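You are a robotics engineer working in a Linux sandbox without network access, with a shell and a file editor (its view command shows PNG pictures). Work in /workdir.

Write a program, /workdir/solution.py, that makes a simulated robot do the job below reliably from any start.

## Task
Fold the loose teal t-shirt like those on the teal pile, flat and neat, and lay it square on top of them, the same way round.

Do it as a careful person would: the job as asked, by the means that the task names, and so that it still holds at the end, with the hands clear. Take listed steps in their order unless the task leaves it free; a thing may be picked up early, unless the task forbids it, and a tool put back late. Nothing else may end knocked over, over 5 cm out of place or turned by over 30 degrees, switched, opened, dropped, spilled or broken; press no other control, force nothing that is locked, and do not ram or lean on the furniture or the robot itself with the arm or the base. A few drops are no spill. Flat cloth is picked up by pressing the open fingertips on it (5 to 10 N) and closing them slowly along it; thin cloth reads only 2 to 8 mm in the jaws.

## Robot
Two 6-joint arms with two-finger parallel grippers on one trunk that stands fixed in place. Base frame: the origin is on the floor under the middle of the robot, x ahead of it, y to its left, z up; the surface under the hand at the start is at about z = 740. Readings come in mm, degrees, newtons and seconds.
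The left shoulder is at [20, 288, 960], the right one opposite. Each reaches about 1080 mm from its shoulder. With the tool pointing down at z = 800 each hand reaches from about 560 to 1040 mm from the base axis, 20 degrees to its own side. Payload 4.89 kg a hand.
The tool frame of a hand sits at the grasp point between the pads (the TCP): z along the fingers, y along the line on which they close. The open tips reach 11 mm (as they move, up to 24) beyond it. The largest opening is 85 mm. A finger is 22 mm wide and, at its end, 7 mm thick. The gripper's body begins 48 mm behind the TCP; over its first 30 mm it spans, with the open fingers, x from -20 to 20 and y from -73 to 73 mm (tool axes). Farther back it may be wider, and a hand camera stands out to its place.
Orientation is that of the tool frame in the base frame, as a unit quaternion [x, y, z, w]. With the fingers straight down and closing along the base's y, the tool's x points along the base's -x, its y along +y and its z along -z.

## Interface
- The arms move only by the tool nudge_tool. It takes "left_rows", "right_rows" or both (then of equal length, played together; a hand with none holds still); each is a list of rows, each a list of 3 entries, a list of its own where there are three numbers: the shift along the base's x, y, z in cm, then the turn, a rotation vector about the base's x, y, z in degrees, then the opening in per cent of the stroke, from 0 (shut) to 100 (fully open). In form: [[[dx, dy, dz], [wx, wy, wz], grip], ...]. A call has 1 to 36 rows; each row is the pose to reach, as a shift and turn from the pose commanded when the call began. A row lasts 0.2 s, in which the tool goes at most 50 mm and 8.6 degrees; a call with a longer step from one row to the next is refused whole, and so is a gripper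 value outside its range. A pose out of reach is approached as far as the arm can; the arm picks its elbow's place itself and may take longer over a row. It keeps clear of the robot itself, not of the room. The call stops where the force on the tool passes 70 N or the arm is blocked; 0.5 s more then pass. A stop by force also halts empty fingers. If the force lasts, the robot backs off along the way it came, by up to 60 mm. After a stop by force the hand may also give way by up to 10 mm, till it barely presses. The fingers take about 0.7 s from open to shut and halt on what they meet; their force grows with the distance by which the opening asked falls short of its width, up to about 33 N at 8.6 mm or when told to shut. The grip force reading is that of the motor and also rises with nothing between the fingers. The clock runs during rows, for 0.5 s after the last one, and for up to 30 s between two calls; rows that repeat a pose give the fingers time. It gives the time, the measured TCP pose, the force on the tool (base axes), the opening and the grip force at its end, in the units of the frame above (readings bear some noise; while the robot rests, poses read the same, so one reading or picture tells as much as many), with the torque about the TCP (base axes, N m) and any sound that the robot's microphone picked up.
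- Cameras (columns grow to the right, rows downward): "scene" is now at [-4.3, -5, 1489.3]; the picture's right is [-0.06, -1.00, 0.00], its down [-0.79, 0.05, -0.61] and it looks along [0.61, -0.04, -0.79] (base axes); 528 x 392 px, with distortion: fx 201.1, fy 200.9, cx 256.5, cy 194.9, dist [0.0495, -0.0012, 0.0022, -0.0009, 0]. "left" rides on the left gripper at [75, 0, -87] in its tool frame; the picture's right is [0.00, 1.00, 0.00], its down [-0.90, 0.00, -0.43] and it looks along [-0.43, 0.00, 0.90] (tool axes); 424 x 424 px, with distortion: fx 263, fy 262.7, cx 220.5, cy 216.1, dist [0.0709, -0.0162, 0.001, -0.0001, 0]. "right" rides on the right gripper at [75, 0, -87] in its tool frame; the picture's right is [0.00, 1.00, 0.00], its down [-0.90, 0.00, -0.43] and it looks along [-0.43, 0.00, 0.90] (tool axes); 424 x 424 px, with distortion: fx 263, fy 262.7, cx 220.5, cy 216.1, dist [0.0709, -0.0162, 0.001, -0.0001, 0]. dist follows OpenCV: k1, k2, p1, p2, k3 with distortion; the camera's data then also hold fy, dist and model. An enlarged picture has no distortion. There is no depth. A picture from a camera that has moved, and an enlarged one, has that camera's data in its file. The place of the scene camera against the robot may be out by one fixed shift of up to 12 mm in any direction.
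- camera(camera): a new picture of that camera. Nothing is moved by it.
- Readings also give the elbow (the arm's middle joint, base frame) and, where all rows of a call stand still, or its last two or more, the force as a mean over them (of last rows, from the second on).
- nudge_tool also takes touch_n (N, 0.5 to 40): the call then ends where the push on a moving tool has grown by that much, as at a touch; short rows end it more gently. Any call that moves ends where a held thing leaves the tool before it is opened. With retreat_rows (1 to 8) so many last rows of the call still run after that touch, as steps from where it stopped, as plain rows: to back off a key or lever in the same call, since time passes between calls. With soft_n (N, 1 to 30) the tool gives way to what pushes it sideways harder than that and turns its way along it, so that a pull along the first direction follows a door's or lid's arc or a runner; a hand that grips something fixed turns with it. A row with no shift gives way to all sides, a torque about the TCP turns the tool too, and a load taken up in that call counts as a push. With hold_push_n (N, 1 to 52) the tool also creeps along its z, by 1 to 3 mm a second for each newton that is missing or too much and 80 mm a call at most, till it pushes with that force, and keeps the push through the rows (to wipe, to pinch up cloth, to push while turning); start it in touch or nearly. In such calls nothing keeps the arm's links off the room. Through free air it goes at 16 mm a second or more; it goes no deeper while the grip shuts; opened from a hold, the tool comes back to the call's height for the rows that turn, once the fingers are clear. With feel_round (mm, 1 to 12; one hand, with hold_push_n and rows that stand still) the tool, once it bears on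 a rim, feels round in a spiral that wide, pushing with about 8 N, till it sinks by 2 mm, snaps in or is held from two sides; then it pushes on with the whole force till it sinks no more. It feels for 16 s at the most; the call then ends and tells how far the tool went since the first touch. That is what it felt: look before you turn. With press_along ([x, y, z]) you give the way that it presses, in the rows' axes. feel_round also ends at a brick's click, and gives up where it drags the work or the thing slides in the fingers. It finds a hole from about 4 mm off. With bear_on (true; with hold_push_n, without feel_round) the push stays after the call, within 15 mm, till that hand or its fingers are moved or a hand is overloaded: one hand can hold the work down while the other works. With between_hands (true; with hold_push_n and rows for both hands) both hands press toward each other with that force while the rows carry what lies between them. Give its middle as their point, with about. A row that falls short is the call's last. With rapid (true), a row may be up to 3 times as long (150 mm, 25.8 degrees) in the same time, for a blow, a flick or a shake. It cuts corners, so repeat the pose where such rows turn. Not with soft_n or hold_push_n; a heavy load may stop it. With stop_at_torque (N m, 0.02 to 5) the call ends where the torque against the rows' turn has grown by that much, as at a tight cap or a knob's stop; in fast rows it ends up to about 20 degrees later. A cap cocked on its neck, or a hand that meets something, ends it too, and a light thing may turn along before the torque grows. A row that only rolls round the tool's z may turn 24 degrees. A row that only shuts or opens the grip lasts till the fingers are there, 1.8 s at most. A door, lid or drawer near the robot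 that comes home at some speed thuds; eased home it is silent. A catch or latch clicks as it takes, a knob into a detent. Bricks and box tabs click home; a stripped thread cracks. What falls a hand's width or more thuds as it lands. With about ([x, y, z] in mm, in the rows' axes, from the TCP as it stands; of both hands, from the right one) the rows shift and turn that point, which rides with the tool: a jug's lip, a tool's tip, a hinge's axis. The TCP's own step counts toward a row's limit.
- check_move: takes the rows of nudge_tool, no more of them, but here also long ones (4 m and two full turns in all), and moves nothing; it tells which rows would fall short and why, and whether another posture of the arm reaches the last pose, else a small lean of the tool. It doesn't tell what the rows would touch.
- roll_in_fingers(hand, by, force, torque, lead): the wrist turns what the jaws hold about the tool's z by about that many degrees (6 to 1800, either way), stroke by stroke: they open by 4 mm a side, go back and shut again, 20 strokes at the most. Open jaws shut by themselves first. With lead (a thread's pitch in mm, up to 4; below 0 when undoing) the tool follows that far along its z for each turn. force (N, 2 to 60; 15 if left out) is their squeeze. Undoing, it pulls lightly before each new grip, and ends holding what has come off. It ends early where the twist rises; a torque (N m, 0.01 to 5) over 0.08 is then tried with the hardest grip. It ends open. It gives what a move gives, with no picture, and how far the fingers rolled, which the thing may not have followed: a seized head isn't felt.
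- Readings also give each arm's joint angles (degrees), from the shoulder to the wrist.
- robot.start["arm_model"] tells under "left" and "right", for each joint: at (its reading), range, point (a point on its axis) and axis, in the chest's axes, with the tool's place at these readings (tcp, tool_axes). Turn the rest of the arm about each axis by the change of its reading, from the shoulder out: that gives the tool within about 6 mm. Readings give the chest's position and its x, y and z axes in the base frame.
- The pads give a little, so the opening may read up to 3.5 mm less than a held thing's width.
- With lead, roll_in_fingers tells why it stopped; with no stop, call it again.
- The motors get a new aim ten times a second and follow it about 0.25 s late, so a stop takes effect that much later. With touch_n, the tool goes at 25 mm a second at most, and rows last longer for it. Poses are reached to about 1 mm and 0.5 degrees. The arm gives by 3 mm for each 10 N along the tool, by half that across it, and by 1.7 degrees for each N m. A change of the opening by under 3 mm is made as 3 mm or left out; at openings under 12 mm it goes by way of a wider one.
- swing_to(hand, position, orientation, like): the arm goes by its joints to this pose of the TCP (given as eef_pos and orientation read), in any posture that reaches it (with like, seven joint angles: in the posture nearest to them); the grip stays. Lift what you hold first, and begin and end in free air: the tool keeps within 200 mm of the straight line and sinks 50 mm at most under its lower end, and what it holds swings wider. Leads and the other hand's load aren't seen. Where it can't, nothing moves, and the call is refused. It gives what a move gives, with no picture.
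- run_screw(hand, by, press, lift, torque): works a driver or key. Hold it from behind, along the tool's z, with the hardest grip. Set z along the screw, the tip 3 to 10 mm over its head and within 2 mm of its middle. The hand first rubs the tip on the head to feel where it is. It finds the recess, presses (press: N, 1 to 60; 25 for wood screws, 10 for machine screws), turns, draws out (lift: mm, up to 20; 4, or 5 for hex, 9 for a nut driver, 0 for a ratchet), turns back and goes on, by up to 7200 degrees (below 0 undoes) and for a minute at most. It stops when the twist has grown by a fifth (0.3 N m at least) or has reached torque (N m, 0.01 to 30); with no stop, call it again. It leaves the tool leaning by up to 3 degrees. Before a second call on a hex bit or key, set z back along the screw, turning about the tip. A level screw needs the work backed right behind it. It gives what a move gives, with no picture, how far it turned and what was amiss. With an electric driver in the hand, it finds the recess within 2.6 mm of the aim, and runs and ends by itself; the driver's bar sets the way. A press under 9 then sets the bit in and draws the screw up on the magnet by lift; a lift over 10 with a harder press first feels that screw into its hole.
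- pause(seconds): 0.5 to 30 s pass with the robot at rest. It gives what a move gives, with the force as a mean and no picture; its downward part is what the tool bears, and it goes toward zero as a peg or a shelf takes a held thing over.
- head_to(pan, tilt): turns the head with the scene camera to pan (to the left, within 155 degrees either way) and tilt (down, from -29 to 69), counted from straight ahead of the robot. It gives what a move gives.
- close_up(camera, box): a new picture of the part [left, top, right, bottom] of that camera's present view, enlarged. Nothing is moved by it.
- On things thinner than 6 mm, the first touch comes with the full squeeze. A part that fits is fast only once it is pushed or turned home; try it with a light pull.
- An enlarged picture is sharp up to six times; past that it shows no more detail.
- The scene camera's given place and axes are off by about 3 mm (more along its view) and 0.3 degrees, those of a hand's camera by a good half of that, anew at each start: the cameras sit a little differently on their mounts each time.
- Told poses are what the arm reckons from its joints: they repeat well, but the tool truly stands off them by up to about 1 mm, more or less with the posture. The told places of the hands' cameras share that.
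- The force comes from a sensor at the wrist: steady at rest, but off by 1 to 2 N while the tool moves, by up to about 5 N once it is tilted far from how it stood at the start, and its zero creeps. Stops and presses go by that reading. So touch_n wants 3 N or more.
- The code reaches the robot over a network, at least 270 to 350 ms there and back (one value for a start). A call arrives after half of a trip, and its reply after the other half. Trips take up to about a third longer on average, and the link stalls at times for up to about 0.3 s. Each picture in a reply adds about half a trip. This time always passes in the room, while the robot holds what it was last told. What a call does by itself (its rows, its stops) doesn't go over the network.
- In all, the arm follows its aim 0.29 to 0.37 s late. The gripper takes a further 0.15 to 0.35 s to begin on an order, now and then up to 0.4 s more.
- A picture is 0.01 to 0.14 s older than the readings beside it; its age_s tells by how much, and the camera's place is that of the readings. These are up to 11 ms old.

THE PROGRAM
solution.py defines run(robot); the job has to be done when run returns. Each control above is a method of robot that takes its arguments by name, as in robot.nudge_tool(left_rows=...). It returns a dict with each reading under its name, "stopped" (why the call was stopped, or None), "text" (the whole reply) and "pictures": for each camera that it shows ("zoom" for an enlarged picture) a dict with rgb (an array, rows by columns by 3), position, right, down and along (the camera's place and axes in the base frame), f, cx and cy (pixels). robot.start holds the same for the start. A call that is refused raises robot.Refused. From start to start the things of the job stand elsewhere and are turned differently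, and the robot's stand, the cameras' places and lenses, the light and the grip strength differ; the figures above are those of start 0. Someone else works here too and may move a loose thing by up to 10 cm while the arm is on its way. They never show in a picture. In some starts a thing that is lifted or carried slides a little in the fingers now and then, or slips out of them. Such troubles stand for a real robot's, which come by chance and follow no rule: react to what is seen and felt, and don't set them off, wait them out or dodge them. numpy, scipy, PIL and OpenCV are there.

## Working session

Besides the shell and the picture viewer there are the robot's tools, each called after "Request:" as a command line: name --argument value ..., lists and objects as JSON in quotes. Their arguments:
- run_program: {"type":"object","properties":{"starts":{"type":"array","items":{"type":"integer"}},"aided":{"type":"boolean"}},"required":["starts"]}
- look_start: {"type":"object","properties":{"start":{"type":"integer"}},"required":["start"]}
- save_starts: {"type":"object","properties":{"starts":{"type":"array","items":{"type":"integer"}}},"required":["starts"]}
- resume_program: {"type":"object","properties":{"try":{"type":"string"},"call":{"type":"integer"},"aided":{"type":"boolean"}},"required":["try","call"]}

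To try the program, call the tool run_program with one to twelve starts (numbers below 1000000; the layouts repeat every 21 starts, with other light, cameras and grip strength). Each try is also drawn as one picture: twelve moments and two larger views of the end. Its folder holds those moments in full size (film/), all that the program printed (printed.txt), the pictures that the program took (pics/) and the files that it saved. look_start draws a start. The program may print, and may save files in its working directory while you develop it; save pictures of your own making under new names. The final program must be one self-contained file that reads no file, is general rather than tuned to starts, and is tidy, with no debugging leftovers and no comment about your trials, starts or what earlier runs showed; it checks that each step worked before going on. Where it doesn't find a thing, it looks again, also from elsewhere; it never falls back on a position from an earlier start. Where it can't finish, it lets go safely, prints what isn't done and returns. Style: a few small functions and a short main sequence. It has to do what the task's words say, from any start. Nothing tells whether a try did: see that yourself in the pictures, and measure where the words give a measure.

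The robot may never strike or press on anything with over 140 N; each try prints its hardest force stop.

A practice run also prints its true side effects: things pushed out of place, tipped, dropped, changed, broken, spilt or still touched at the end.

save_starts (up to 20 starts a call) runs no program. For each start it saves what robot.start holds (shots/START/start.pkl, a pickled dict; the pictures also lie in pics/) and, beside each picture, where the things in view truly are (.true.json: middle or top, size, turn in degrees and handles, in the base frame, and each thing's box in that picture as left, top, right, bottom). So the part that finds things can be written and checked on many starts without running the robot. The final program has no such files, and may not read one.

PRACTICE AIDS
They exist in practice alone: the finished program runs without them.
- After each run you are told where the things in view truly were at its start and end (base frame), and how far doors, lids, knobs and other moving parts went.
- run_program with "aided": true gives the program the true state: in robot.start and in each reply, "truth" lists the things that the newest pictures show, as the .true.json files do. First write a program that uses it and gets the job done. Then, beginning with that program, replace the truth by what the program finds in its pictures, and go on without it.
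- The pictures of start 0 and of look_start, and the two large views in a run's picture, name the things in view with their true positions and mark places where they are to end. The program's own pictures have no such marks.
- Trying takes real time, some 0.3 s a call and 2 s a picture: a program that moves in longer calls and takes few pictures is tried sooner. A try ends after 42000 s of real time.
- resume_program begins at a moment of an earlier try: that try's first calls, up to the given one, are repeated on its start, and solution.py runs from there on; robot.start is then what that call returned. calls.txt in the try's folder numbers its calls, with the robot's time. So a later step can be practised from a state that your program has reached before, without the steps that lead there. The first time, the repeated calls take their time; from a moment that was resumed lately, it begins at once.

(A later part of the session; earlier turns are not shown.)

```bash
cd /workdir; ls; ls dev runs; wc dev/core.py; cat solution.py
```

```text
dev
pics
runs
shots
solution.py
start0
dev:
__pycache__
core.py
core_v5.py
core_v6.py
devrun.py
edit.py
exp1.py
geo.py
lib.py
m.sh
mock.py
mont.py
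pick.py
t1.py
t2.py
t3.py
t4.py
t5.py
topv.py

runs:
002_start0
003_start0
004_start21
004_start42
004_start63
004_start84
005_start0
005_start1
005_start105
005_start11
005_start126
005_start14
005_start17
005_start18
005_start2
005_start6
005_start8
005_start9
006_start0
006_start1
006_start14
006_start18
006_start23
006_start25
006_start30
006_start38
006_start43
006_start48
006_start50
006_start54
007_start1
007_start14
007_start17
007_start30
007_start43
007_start50
007_start51
007_start8
007_start9
 1039  6523 51416 dev/core.py
import sys; sys.path.insert(0,'/workdir/dev')
import core, devrun, exp1
def run(robot):
    spy=devrun.hook(robot); n=devrun.start_no()
    devrun.guarded(spy,exp1.run if n<21 else lambda r:exp1.checks(r,n))
```

```bash
cd /workdir; sed -n 1,520p dev/core.py
```

```text
"""Unfold the loose t-shirt, fold it like those on the pile and lay it on top of them.

Lengths are in mm and angles in degrees, in the robot's base frame. A hand's pose is the
vector [x, y, z, lean toward x, lean toward y, yaw, opening].
"""
from collections import namedtuple

import cv2
import numpy as np
from scipy import ndimage
from scipy.spatial import cKDTree
from scipy.spatial.transform import Rotation

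SIDE = {"left": 1, "right": -1}
OTHER = {"left": "right", "right": "left"}
DOWN = Rotation.from_quat([0, 1, 0, 0])
STROKE = 85.0
GRIP_DEPTH = 18.0
TABLE_Z = 740.0
PILE_Z = TABLE_Z + 37
CELL = 2.5

# The shirt's pattern: (along, across), along counted from the collar toward the hem.
LENGTH, HALF_BODY = 700.0, 232.0
CUFF = np.array([190.0, 365.0])
HALF_OUTLINE = np.array([[30, 0], [26, 45], [12, 77], [26, 91], [69, 210], CUFF, [309, 283], [289, 240], [LENGTH, HALF_BODY]])
OUTLINE = np.vstack([HALF_OUTLINE, HALF_OUTLINE[:0:-1] * [1, -1]])
FOLD, CROSS_FOLD = 136.0, 377.0
FOLDED_LENGTH = 358.0
PILE_SIZE = np.array([372.0, 286.0])
SHOULDER_HOLD = np.array([56.0, FOLD])
CORNER_HOLD = np.array([LENGTH - 16, HALF_BODY - 25])

Table = namedtuple("Table", "near far right left")


class Trouble(Exception):
    """A step did not work."""


def trace(*what, **data):
    pass


# ---------------------------------------------------------------- plane geometry

def unit(angle):
    return np.array([np.cos(np.radians(angle)), np.sin(np.radians(angle))])


def bearing(vector):
    return np.degrees(np.arctan2(vector[1], vector[0]))


def wrap(angle, period=360):
    return (angle + period / 2) % period - period / 2


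def box(start, end, width):
    return np.array([[start, -width / 2], [end, -width / 2], [end, width / 2], [start, width / 2]])


class Frame(namedtuple("Frame", "origin angle")):
    """A place and direction on the table."""

    @property
    def axes(self):
        return np.array([unit(self.angle), unit(self.angle + 90)])

    def world(self, points):
        return np.asarray(points) @ self.axes + self.origin

    def local(self, points):
        return (np.asarray(points) - self.origin) @ self.axes.T


# ---------------------------------------------------------------- arm model

def pose(xy, z, lean=(0, 0), yaw=0, opening=0):
    return np.array([xy[0], xy[1], z, lean[0], lean[1], yaw, opening], float)


def rotation(poses):
    zero = np.zeros_like(poses[..., 0])
    lean = Rotation.from_rotvec(np.stack([poses[..., 4], -poses[..., 3], zero], -1), degrees=True)
    return lean * Rotation.from_rotvec(np.stack([zero, zero, poses[..., 5]], -1), degrees=True) * DOWN


def shoulder(hand):
    return np.array([60.0, 420.0 * SIDE[hand], 960.0])


def arm_shape(hand, poses):
    """For each pose: whether the joints reach it, and spheres (middles, radii) that cover the arm."""
    side, base, up = SIDE[hand], shoulder(hand), np.array([0, 0, 1.0])
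    tcp, gap = poses[:, :3], poses[:, 6:] / 2
    tx, ty, tz = np.moveaxis(rotation(poses).as_matrix(), -1, 0)
    wrist = tcp - 242 * tz
    out = wrist - base
    radius = np.hypot(out[:, 0], out[:, 1])
    heading = np.arctan2(out[:, 1], out[:, 0]) + side * np.arcsin(131 / np.maximum(radius, 131))
    ahead = np.stack([np.cos(heading), np.sin(heading), 0 * heading], -1)
    inward = side * np.cross(ahead, up)
    link = side * np.cross(inward, tz)
    bend = np.linalg.norm(link, axis=1)
    link /= np.maximum(bend, 1e-6)[:, None]
    forward, rise = ((out - 100 * link) * ahead).sum(1), (out - 100 * link)[:, 2]
    span = np.hypot(forward, rise)
    pitch = np.arctan2(forward, rise) - np.arccos(np.clip((span ** 2 + 425 ** 2 - 392 ** 2) / (850 * span), -1, 1))
    elbow = base + 425 * (np.sin(pitch)[:, None] * ahead + np.cos(pitch)[:, None] * up)
    roll = np.degrees(np.arctan2(-(ty * link).sum(1), -(tx * link).sum(1)))
    unwound = abs(roll - poses[:, 5] + np.degrees(heading)) < 120
    reached = (radius > 190) & (span > 170) & (span < 800) & (bend > 0.35) & (abs(roll) < 168) & unwound
    knuckle = wrist - 100 * link
    parts = [(base - 100 * up + 0 * tcp, base + 10 * up, 70, 3), (base + 60 * inward, base + 165 * inward, 74, 3),
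             (base + 138 * inward, elbow + 138 * inward, 58, 11), (elbow, elbow + 165 * inward, 74, 4),
             (elbow, knuckle - 127 * inward, 48, 11), (knuckle - 145 * inward, knuckle, 50, 5),
             (knuckle - 25 * link, wrist, 50, 4), (wrist - 28 * tz, tcp - 90 * tz, 47, 6),
             (tcp - 97 * tz + 45 * tx, tcp - 100 * tz + 81 * tx, 24, 2)]
    for finger in (ty, -ty):
        parts += [(tcp - 70 * tz + (40 + 0.35 * gap) * finger, tcp - 38 * tz + (16 + gap) * finger, 21, 3),
                  (tcp - 20 * tz + (6 + gap) * finger, tcp + (8 - gap / 4) * tz + (4 + gap) * finger, 14, 3)]
    middles = [a + (b - a) * t for a, b, _, count in parts for t in np.linspace(0, 1, count)]
    return reached, np.stack(middles, 1), np.array([r for _, _, r, count in parts for _ in range(count)], float)


def least_gap(middles, radii, others, other_radii):
    square = (middles ** 2).sum(-1)[:, :, None] + (others ** 2).sum(-1)[:, None] - 2 * middles @ others.transpose(0, 2, 1)
    return (np.sqrt(np.maximum(square, 0)) - radii[:, None] - other_radii).min((1, 2))


def allowed(hand, poses, table):
    """Which poses the arm reaches while clear of the table and of what stands around it."""
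    reached, middles, radii = arm_shape(hand, poses)
    x, y, z = np.moveaxis(middles, -1, 0)
    over_table = (x + radii > table.near) & (radii > 22) & (radii < 60)
    hits = over_table & (z - radii < TABLE_Z + 18)
    hits |= over_table & (y + radii > table.left + 110) & (z - radii < np.where(x > table.near + 380, 1060, 810))
    hits |= (y - radii < table.right + 12) | (x + radii > table.far - 15)
    hits |= (np.hypot(x + 30, y) < radii + 110) | ((x - radii < 205) & (z - radii < 790))
    return reached & ~hits.any(1) & (least_gap(middles[:, :12], radii[:12], middles[:, 32:], radii[32:]) > 35)


def arm_gap(hand, poses, other_pose):
    """For each pose, the free distance to the other arm."""
    return least_gap(*arm_shape(hand, poses)[1:], *arm_shape(OTHER[hand], other_pose[None])[1:])


LEANS = np.array([tilt * unit(way) for tilt in range(6, 98, 6) for way in range(0, 360, 20)])


def leaned(hand, wanted, table, other_pose=None, beyond=0):
    """The pose with the least extra lean that brings the TCP, or a point beyond it, to the place; or None."""
    for extra in (np.zeros((1, 2)), LEANS[:72], LEANS[72:]):
        poses = np.tile(wanted, (len(extra), 1))
        poses[:, 3:5] += extra
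        poses[:, :3] -= rotation(poses).apply([0, 0, beyond])
        poses = poses[allowed(hand, poses, table)]
        if len(poses) and other_pose is not None:
            poses = poses[arm_gap(hand, poses, other_pose) > 25]
        if len(poses):
            return poses[0]
    return None


def grip_point(hand_pose):
    return hand_pose[:3] + rotation(hand_pose).apply([0, 0, GRIP_DEPTH])


def tip_reach(opening):
    """How far the fingertips stand beyond the TCP."""
    return 24 - 57 * (1 - np.sqrt(1 - (max(opening / 2 - 5, 0) / 57) ** 2))


# ---------------------------------------------------------------- robot

class Rig:
    """The robot, moved by absolute poses."""

    def __init__(self, robot):
        self.robot = robot
        self.readings = dict(robot.start)
        self.table = None
        self.holding = set()
        self.poses = {hand: pose((0, 0), 0, opening=self.width(hand)) for hand in SIDE}
        self.note(robot.start)

    def width(self, hand):
        return self.readings[hand + "_gripper_width"]

    def note(self, reply):
        self.readings.update(reply)
        for hand, old in self.poses.items():
            turn = Rotation.from_quat(self.readings[hand + "_orientation"])
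            along = turn.apply([0, 0, 1])
            lean = np.degrees(np.arccos(np.clip(-along[2], -1, 1))) * unit(bearing(along))
            place = self.readings[hand + "_eef_pos"]
            new = pose(place, place[2], lean, old[5], old[6])
            new[5] -= (rotation(new).inv() * turn).as_rotvec(degrees=True)[2]
            self.poses[hand] = new

    def shifted(self, hand, by=(0, 0, 0), opening=None):
        new = self.poses[hand].copy()
        new[:3] += by
        new[6] = new[6] if opening is None else opening
        return new

    def plan(self, legs, speed):
        """Rows of poses along straight legs, leaning the tools where the arms need it."""
        rows, now = [], dict(self.poses)
        for leg in legs:
            start, goal = dict(now), {**now, **leg}
            for hand in leg:
                goal[hand] = self.fitted(hand, goal[hand])
            pieces = int(max(np.linalg.norm((goal[h] - start[h])[:3]) for h in leg) // 160) + 1
            for piece in range(1, pieces + 1):
                stop = {h: start[h] + (goal[h] - start[h]) * piece / pieces for h in SIDE}
                for hand in leg:
                    stop[hand] = self.fitted(hand, stop[hand], stop[OTHER[hand]])
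                steps = max(max(np.linalg.norm((stop[h] - now[h])[:3]) / (0.2 * speed),
                                np.linalg.norm((stop[h] - now[h])[3:6]) / 8,
                                np.degrees((rotation(stop[h]) * rotation(now[h]).inv()).magnitude()) / 7.5, 1) for h in leg)
                steps = int(np.ceil(steps))
                rows += [{h: now[h] + (stop[h] - now[h]) * i / steps for h in SIDE} for i in range(1, steps + 1)]
                now = stop
        return rows

    def fitted(self, hand, wanted, other_pose=None, beyond=0):
        found = leaned(hand, wanted, self.table, other_pose, beyond)
        if found is None and other_pose is not None:
            found = leaned(hand, wanted, self.table, None, beyond)
        if found is None:
            raise Trouble(f"the {hand} hand cannot reach {wanted[:3].round()}")
        return found

    def play(self, rows, hands, **options):
        """Send rows of absolute poses to the arms."""
        while rows:
            batch, rows = rows[:36], rows[36:]
            arguments = {}
            for hand in hands:
                now, path = self.poses[hand], np.array([row[hand] for row in batch])
                turns = (rotation(path) * rotation(now).inv()).as_rotvec(degrees=True)
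                arguments[hand + "_rows"] = [[((p[:3] - now[:3]) / 10).tolist(), turn.tolist(),
                                              float(np.clip(100 * p[6] / STROKE, 0, 100))] for p, turn in zip(path, turns)]
            reply = self.robot.nudge_tool(**arguments, **options)
            for hand in hands:
                self.poses[hand] = batch[-1][hand]
            self.note(reply)
            trace("play", rig=self, reply=reply)
            self.check_hold()
            if "left the tool" in (reply["stopped"] or ""):
                reached = np.argmin([sum(np.linalg.norm((self.poses[h] - row[h])[:6]) for h in hands) for row in batch])
                rows = batch[reached:] + rows
            elif not options and max(np.linalg.norm((self.poses[h] - batch[-1][h])[:3]) for h in hands) > 15:
                raise Trouble(f"a move was cut short ({reply['stopped'] or 'out of reach'})")

    def move(self, *legs, speed=235, rest=0, **options):
        """Go through legs, each a dict of goal poses by hand, and then rest for some rows."""
        rows = self.plan(legs, speed)
        self.play(rows + rows[-1:] * rest, [h for h in SIDE if any(h in leg for leg in legs)], **options)

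    def check_hold(self):
        lost = {hand for hand in self.holding if self.width(hand) < 0.7}
        self.holding -= lost
        if lost:
            raise Trouble(f"no cloth in the {' and '.join(sorted(lost))} hand")

    def shut(self, hands, press=None):
        """Close the fingers on cloth, pressing them on the table meanwhile if asked."""
        shares = (1, 0) if press else (0,)
        rows = [{h: self.shifted(h, opening=self.poses[h][6] * share) for h in hands} for share in shares]
        self.play(rows, hands, **({"hold_push_n": press, "press_along": [0, 0, -1]} if press else {}))
        self.holding |= {hand for hand in hands if self.width(hand) >= 0.7}
        return self.holding >= set(hands)

    def picture(self, camera):
        picture = self.robot.camera(camera=camera)["pictures"][camera]
        return Sight(picture, self.poses)


# ---------------------------------------------------------------- seeing

def project(picture, points):
    """Pixel columns and rows of points; far outside the picture for those behind the camera."""
    axes = np.array([picture["right"], picture["down"], picture["along"]], np.float32)
    x, y, depth = np.moveaxis((np.float32(points) - np.float32(picture["position"])) @ axes.T, -1, 0)
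    x, y = x / np.maximum(depth, 1), y / np.maximum(depth, 1)
    k1, k2, p1, p2, _ = (float(k) for k in picture.get("dist", np.zeros(5)))
    r2 = np.minimum(x * x + y * y, 4)
    scale = 1 + k1 * r2 + k2 * r2 * r2
    column = picture["f"] * (x * scale + 2 * p1 * x * y + p2 * (r2 + 2 * x * x)) + picture["cx"]
    row = picture.get("fy", picture["f"]) * (y * scale + p1 * (r2 + 2 * y * y) + 2 * p2 * x * y) + picture["cy"]
    return np.float32(np.where(depth > 1, column, -99)), np.float32(row)


def robot_mask(picture, poses):
    """The pixels that the arms may cover."""
    height, width = picture["rgb"].shape[:2]
    columns, rows = np.meshgrid(np.arange(1.5, width, 4), np.arange(1.5, height, 4))
    x, y = (columns - picture["cx"]) / picture["f"], (rows - picture["cy"]) / picture["f"]
    k1, k2 = picture.get("dist", np.zeros(5))[:2]
    scale = 1
    for _ in range(3):
        r2 = (x * x + y * y) / scale ** 2
        scale = 1 + k1 * r2 + k2 * r2 * r2
    rays = np.stack([x, y, scale], -1) @ np.array([picture["right"], picture["down"], picture["along"]])
    rays = np.float32(rays / np.linalg.norm(rays, axis=-1, keepdims=True))
    covered = np.zeros(x.shape, bool)
    for hand in SIDE:
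        _, middles, radii = arm_shape(hand, poses[hand][None])
        offsets = middles[0] - picture["position"]
        square = (offsets ** 2).sum(1) - radii ** 2
        outside = square > 500
        covered |= (rays @ np.float32(offsets[outside].T) > np.sqrt(square[outside])).any(-1)
    return cv2.resize(np.uint8(covered) * 255, (width, height)) > 40


class Sight:
    """A picture sorted into teal cloth (1), other things (-1) and what the arms hide (0)."""

    def __init__(self, picture, poses):
        self.picture = picture
        red, green, blue = cv2.split(np.log(cv2.GaussianBlur(np.float32(picture["rgb"]), (0, 0), 0.8) + 3))
        free = ~robot_mask(picture, poses)
        teal = (green - red - 0.8 * abs(blue - green - 0.03) > 0.2) & free
        teal = cv2.morphologyEx(np.uint8(teal), cv2.MORPH_OPEN, np.ones((3, 3), np.uint8))
        cloth = ndimage.binary_fill_holes(cv2.morphologyEx(teal, cv2.MORPH_CLOSE, np.ones((5, 5), np.uint8)))
        self.cloth = np.float32(np.where(cloth, 1, -1) * free)
        self.warmth = np.float32(np.where(free, red - blue, np.nan))
        self.orange = np.float32(cloth & free & (red - green > 0.5) & (red - blue > 0.9))
        self.cream = np.float32(cloth & free & (abs(red - green) < 0.2) & (green > np.median(green[teal > 0]) + 0.45)
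                                if teal.any() else teal)

    def at(self, layer, points):
        """The layer's values at a grid of points."""
        return cv2.remap(getattr(self, layer), *project(self.picture, points), cv2.INTER_LINEAR)


def grid(xs, ys, z):
    return np.stack(np.broadcast_arrays(np.float32(xs)[:, None], np.float32(ys)[None], np.float32(z)), -1)


def find_table(sight):
    """The rectangle along whose sides the wood's warm colour changes most."""
    xs, ys = np.arange(100, 1400, 5), np.arange(-1300, 900, 5)
    points = grid(xs, ys, TABLE_Z)
    warmth = np.where(sight.at("cloth", points) < -0.99, sight.at("warmth", points), np.nan)
    along_x = np.nan_to_num(np.clip(np.roll(warmth, 2, 0) - np.roll(warmth, -2, 0), -0.5, 0.5))
    along_y = np.nan_to_num(np.clip(np.roll(warmth, 2, 1) - np.roll(warmth, -2, 1), -0.5, 0.5))
    far, near, sides = along_x.cumsum(1), abs(ndimage.uniform_filter1d(along_x, 9, 1)).cumsum(1), along_y.cumsum(0)
    best = (0, None)
    for depth in range(140, 149, 2):
        ends = near[:-depth] + far[depth:]
        side = sides[depth:] - sides[:-depth]
        for width in range(238, 250, 2):
            score = ends[:, width:] - ends[:, :-width] + side[:, width:] - side[:, :-width] - 0.6 * width
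            i, j = np.unravel_index(score.argmax(), score.shape)
            if best[1] is None or score[i, j] > best[0]:
                best = (score[i, j], Table(xs[i], xs[i + depth], ys[j], ys[j + width]))
    trace("table", best)
    return best[1]


class Plan:
    """What some pictures show on a level plane over the table."""

    def __init__(self, sights, table, z, agree=False):
        self.corner = np.array([table.near - 100.0, table.right - 20.0])
        self.points = grid(np.arange(self.corner[0], table.far + 60, CELL),
                           np.arange(self.corner[1], table.left + 130, CELL), z)
        self.sights = sights
        votes = np.array([sight.at("cloth", self.points) for sight in sights])
        nearness = np.array([((self.points - np.float32(s.picture["position"])) ** 2).sum(-1) / 1e5 for s in sights]) ** -4
        self.weights = abs(votes) * nearness + 1e-12
        self.weights /= self.weights.sum(0)
        vote = (votes * self.weights).sum(0)
        self.bare = (votes < -0.3).any(0) if agree else vote < -0.05
        self.cloth = (vote > 0.05) & ~self.bare

    def spots(self, layer):
        """Where a colour of the print shows."""
        return sum(s.at(layer, self.points) * w for s, w in zip(self.sights, self.weights)) > 0.5

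    def places(self, mask):
        return np.argwhere(mask) * CELL + self.corner

    def inside(self, polygon, margin=0):
        cells = np.int32(np.round((np.asarray(polygon) - self.corner)[:, ::-1] / CELL))
        mask = cv2.fillPoly(np.zeros(self.cloth.shape, np.uint8), [cells], 1)
        if margin:
            cv2.polylines(mask, [cells], True, int(margin > 0), int(2 * abs(margin) / CELL))
        return mask > 0

    def leave_out(self, polygon, margin):
        """Forget the cloth within a polygon, and all but the largest piece outside it."""
        labels, count = ndimage.label(self.cloth & ~self.inside(polygon, margin))
        sizes = np.bincount(labels.ravel(), minlength=2)[1:]
        if sizes.max() * CELL ** 2 < 2500:
            raise Trouble("the loose shirt is not in sight")
        self.cloth = labels == sizes.argmax() + 1
        return self

    def rim(self):
        """Where the cloth is seen to end."""
        return self.cloth & ~ndimage.binary_erosion(self.cloth) & ndimage.binary_dilation(self.bare, iterations=2)

    def edge(self):
        return self.places(self.rim())

    def fit(self, outline, frame, scales=(60, 40, 25, 15, 10, 8), edge=None):
        """Move a frame till the outline, given in that frame, lies on the cloth's edge."""
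        samples, normals = [], []
        for a, b in zip(outline, np.roll(outline, -1, 0)):
            count = int(np.linalg.norm(b - a) // 3) + 1
            samples += list(np.linspace(a, b, count, endpoint=False))
            normals += [unit(bearing(b - a) + 90)] * count
        samples, normals, edge = np.array(samples), np.array(normals), self.edge() if edge is None else edge
        tree, middle = cKDTree(samples), samples.mean(0)
        for scale in np.repeat(scales, 3):
            seen = frame.local(edge)
            distance, nearest = tree.query(seen)
            normal, arm = normals[nearest], seen - middle
            slopes = np.c_[normal, (arm[:, 0] * normal[:, 1] - arm[:, 1] * normal[:, 0]) / 200]
            weighted = slopes.T / (1 + (distance / scale) ** 2) ** 2
            step = np.linalg.solve(weighted @ slopes + np.eye(3), weighted @ ((seen - samples[nearest]) * normal).sum(1))
            frame = Frame(frame.world(middle + step[:2]), frame.angle + np.degrees(step[2] / 200))
            frame = Frame(frame.world(-middle), frame.angle)
        return frame

    def misfit(self, polygon, margin):
        """The areas (cm2) of cloth well outside a polygon and of bare ground well inside it."""
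        return np.array([(self.cloth & ~self.inside(polygon, margin)).sum(),
                         (self.bare & self.inside(polygon, -margin)).sum()]) * CELL ** 2 / 100


HALF_FOLDED = np.array([[153, 0], [155, 45], [168, 72], [152, 90], [146, 138], [-179, 138]])
FOLDED = np.vstack([HALF_FOLDED, HALF_FOLDED[:0:-1] * [1, -1]])


def find_prints(plan):
    """For each print that shows whole, the frame of a folded shirt that bears it."""
    labels, count = ndimage.label(ndimage.binary_closing(plan.spots("orange"), iterations=3))
    cream, found = plan.places(plan.spots("cream")), []
    for label in np.flatnonzero(np.bincount(labels.ravel())[1:] * CELL ** 2 > 3500) + 1:
        field = plan.places(ndimage.binary_fill_holes(labels == label))
        middle = field.mean(0)
        up = np.linalg.eigh(np.cov(field.T))[1][:, 0]
        around = cream[np.linalg.norm(cream - middle, axis=1) < 140] - middle
        up = up if (around @ up).sum() < 0 else -up
        found.append(Frame(middle + 18 * up, bearing(up)))
    return found


def find_pile(plan, near=None):
    """The pile's frame (at its middle, pointing to the collar), or None."""
    best = (0.5, None)
    for guess in find_prints(plan):
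        if near is None or np.linalg.norm(guess.origin - near) < 160:
            frame = plan.fit(FOLDED, guess, (20, 12, 8, 5))
            band = plan.inside(frame.world(FOLDED), 14) & ~plan.inside(frame.world(FOLDED), -14)
            share = (band & plan.rim()).sum() * CELL / (2 * PILE_SIZE.sum())
            trace("pile", guess, frame, share)
            if share > best[0]:
                best = (share, frame)
    return best[1]


def corner_near(plan, point, inset):
    """Where to pinch the cloth's corner at a point, and the bearing from the corner into the cloth."""
    cloth = plan.places(plan.cloth)
    inward = bearing(cloth[np.linalg.norm(cloth - point, axis=1) < 50].mean(0) - point)
    return point + inset * unit(inward), inward


def find_tip(plan):
    """The point of a heap that sticks out most on the side facing the robot."""
    depth = ndimage.distance_transform_edt(plan.cloth) * CELL
    beyond = ndimage.distance_transform_edt(depth < min(32, depth.max() * 0.9)) * CELL
    places = plan.places(plan.cloth)
    score = beyond[plan.cloth] - 0.4 * places[:, 0]
    best = (score > score.max() - 8) & (np.linalg.norm(places - places[score.argmax()], axis=1) < 40)
    return places[best].mean(0)


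def find_lowest(sights, top):
    """Where to take the lowest corner of the cloth that hangs from a point."""
    offsets, heights = np.arange(-150, 151, 5), np.arange(PILE_Z + 20, top[2] - 250, 5)
    points = np.array([grid(top[0] + offsets, top[1] + offsets, z) for z in heights])
    votes = np.array([sight.at("cloth", points.reshape(len(heights), -1, 3)) for sight in sights])
    solid = ((votes > 0.3).sum(0) >= 2) & (votes > -0.3).all(0)
    labels, count = ndimage.label(solid.reshape(points.shape[:3]), np.ones((3, 3, 3)))
    if not count:
        raise Trouble("the hanging shirt is not in sight")
    cloth = points[labels == np.bincount(labels.ravel())[1:].argmax() + 1]
    lowest = cloth[cloth[:, 2] < cloth[:, 2].min() + 6].mean(0)
    around = cloth[np.linalg.norm(cloth - lowest, axis=1) < 25].mean(0)
    return np.array([*(lowest[:2] + around[:2]) / 2, lowest[2] + 20], float)


def upright_view(sight, layer, poses):
    """A layer on the upright plane through both hands: 5 mm a cell, downward and from the left hand to the right."""
    left, right = poses["left"][:3], poses["right"][:3]
    line = np.linspace(left, right, int(np.linalg.norm(right - left) / 5))
    drop = np.arange(0, min(left[2], right[2]) - TABLE_Z, 5)
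    return sight.at(layer, line - drop[:, None, None] * [0, 0, 1])


# ---------------------------------------------------------------- basic acts

def viewpoint(hand, target, z=1200):
    """A pose from which the hand's camera looks down at a place on the table."""
    base = shoulder(hand)[:2]
    out = np.asarray(target) - [50, 0] - base
    xy = base + unit(bearing(out)) * np.clip(np.linalg.norm(out), 360, 690 + 0.5 * (1200 - z))
    lean = np.degrees(np.arctan((target - xy + [75, 0]) / (z + 87 - TABLE_Z))) - [12, 0]
    return pose(xy, z, lean, 0, STROKE)


def look(rig, targets, z=1200, first=()):
```

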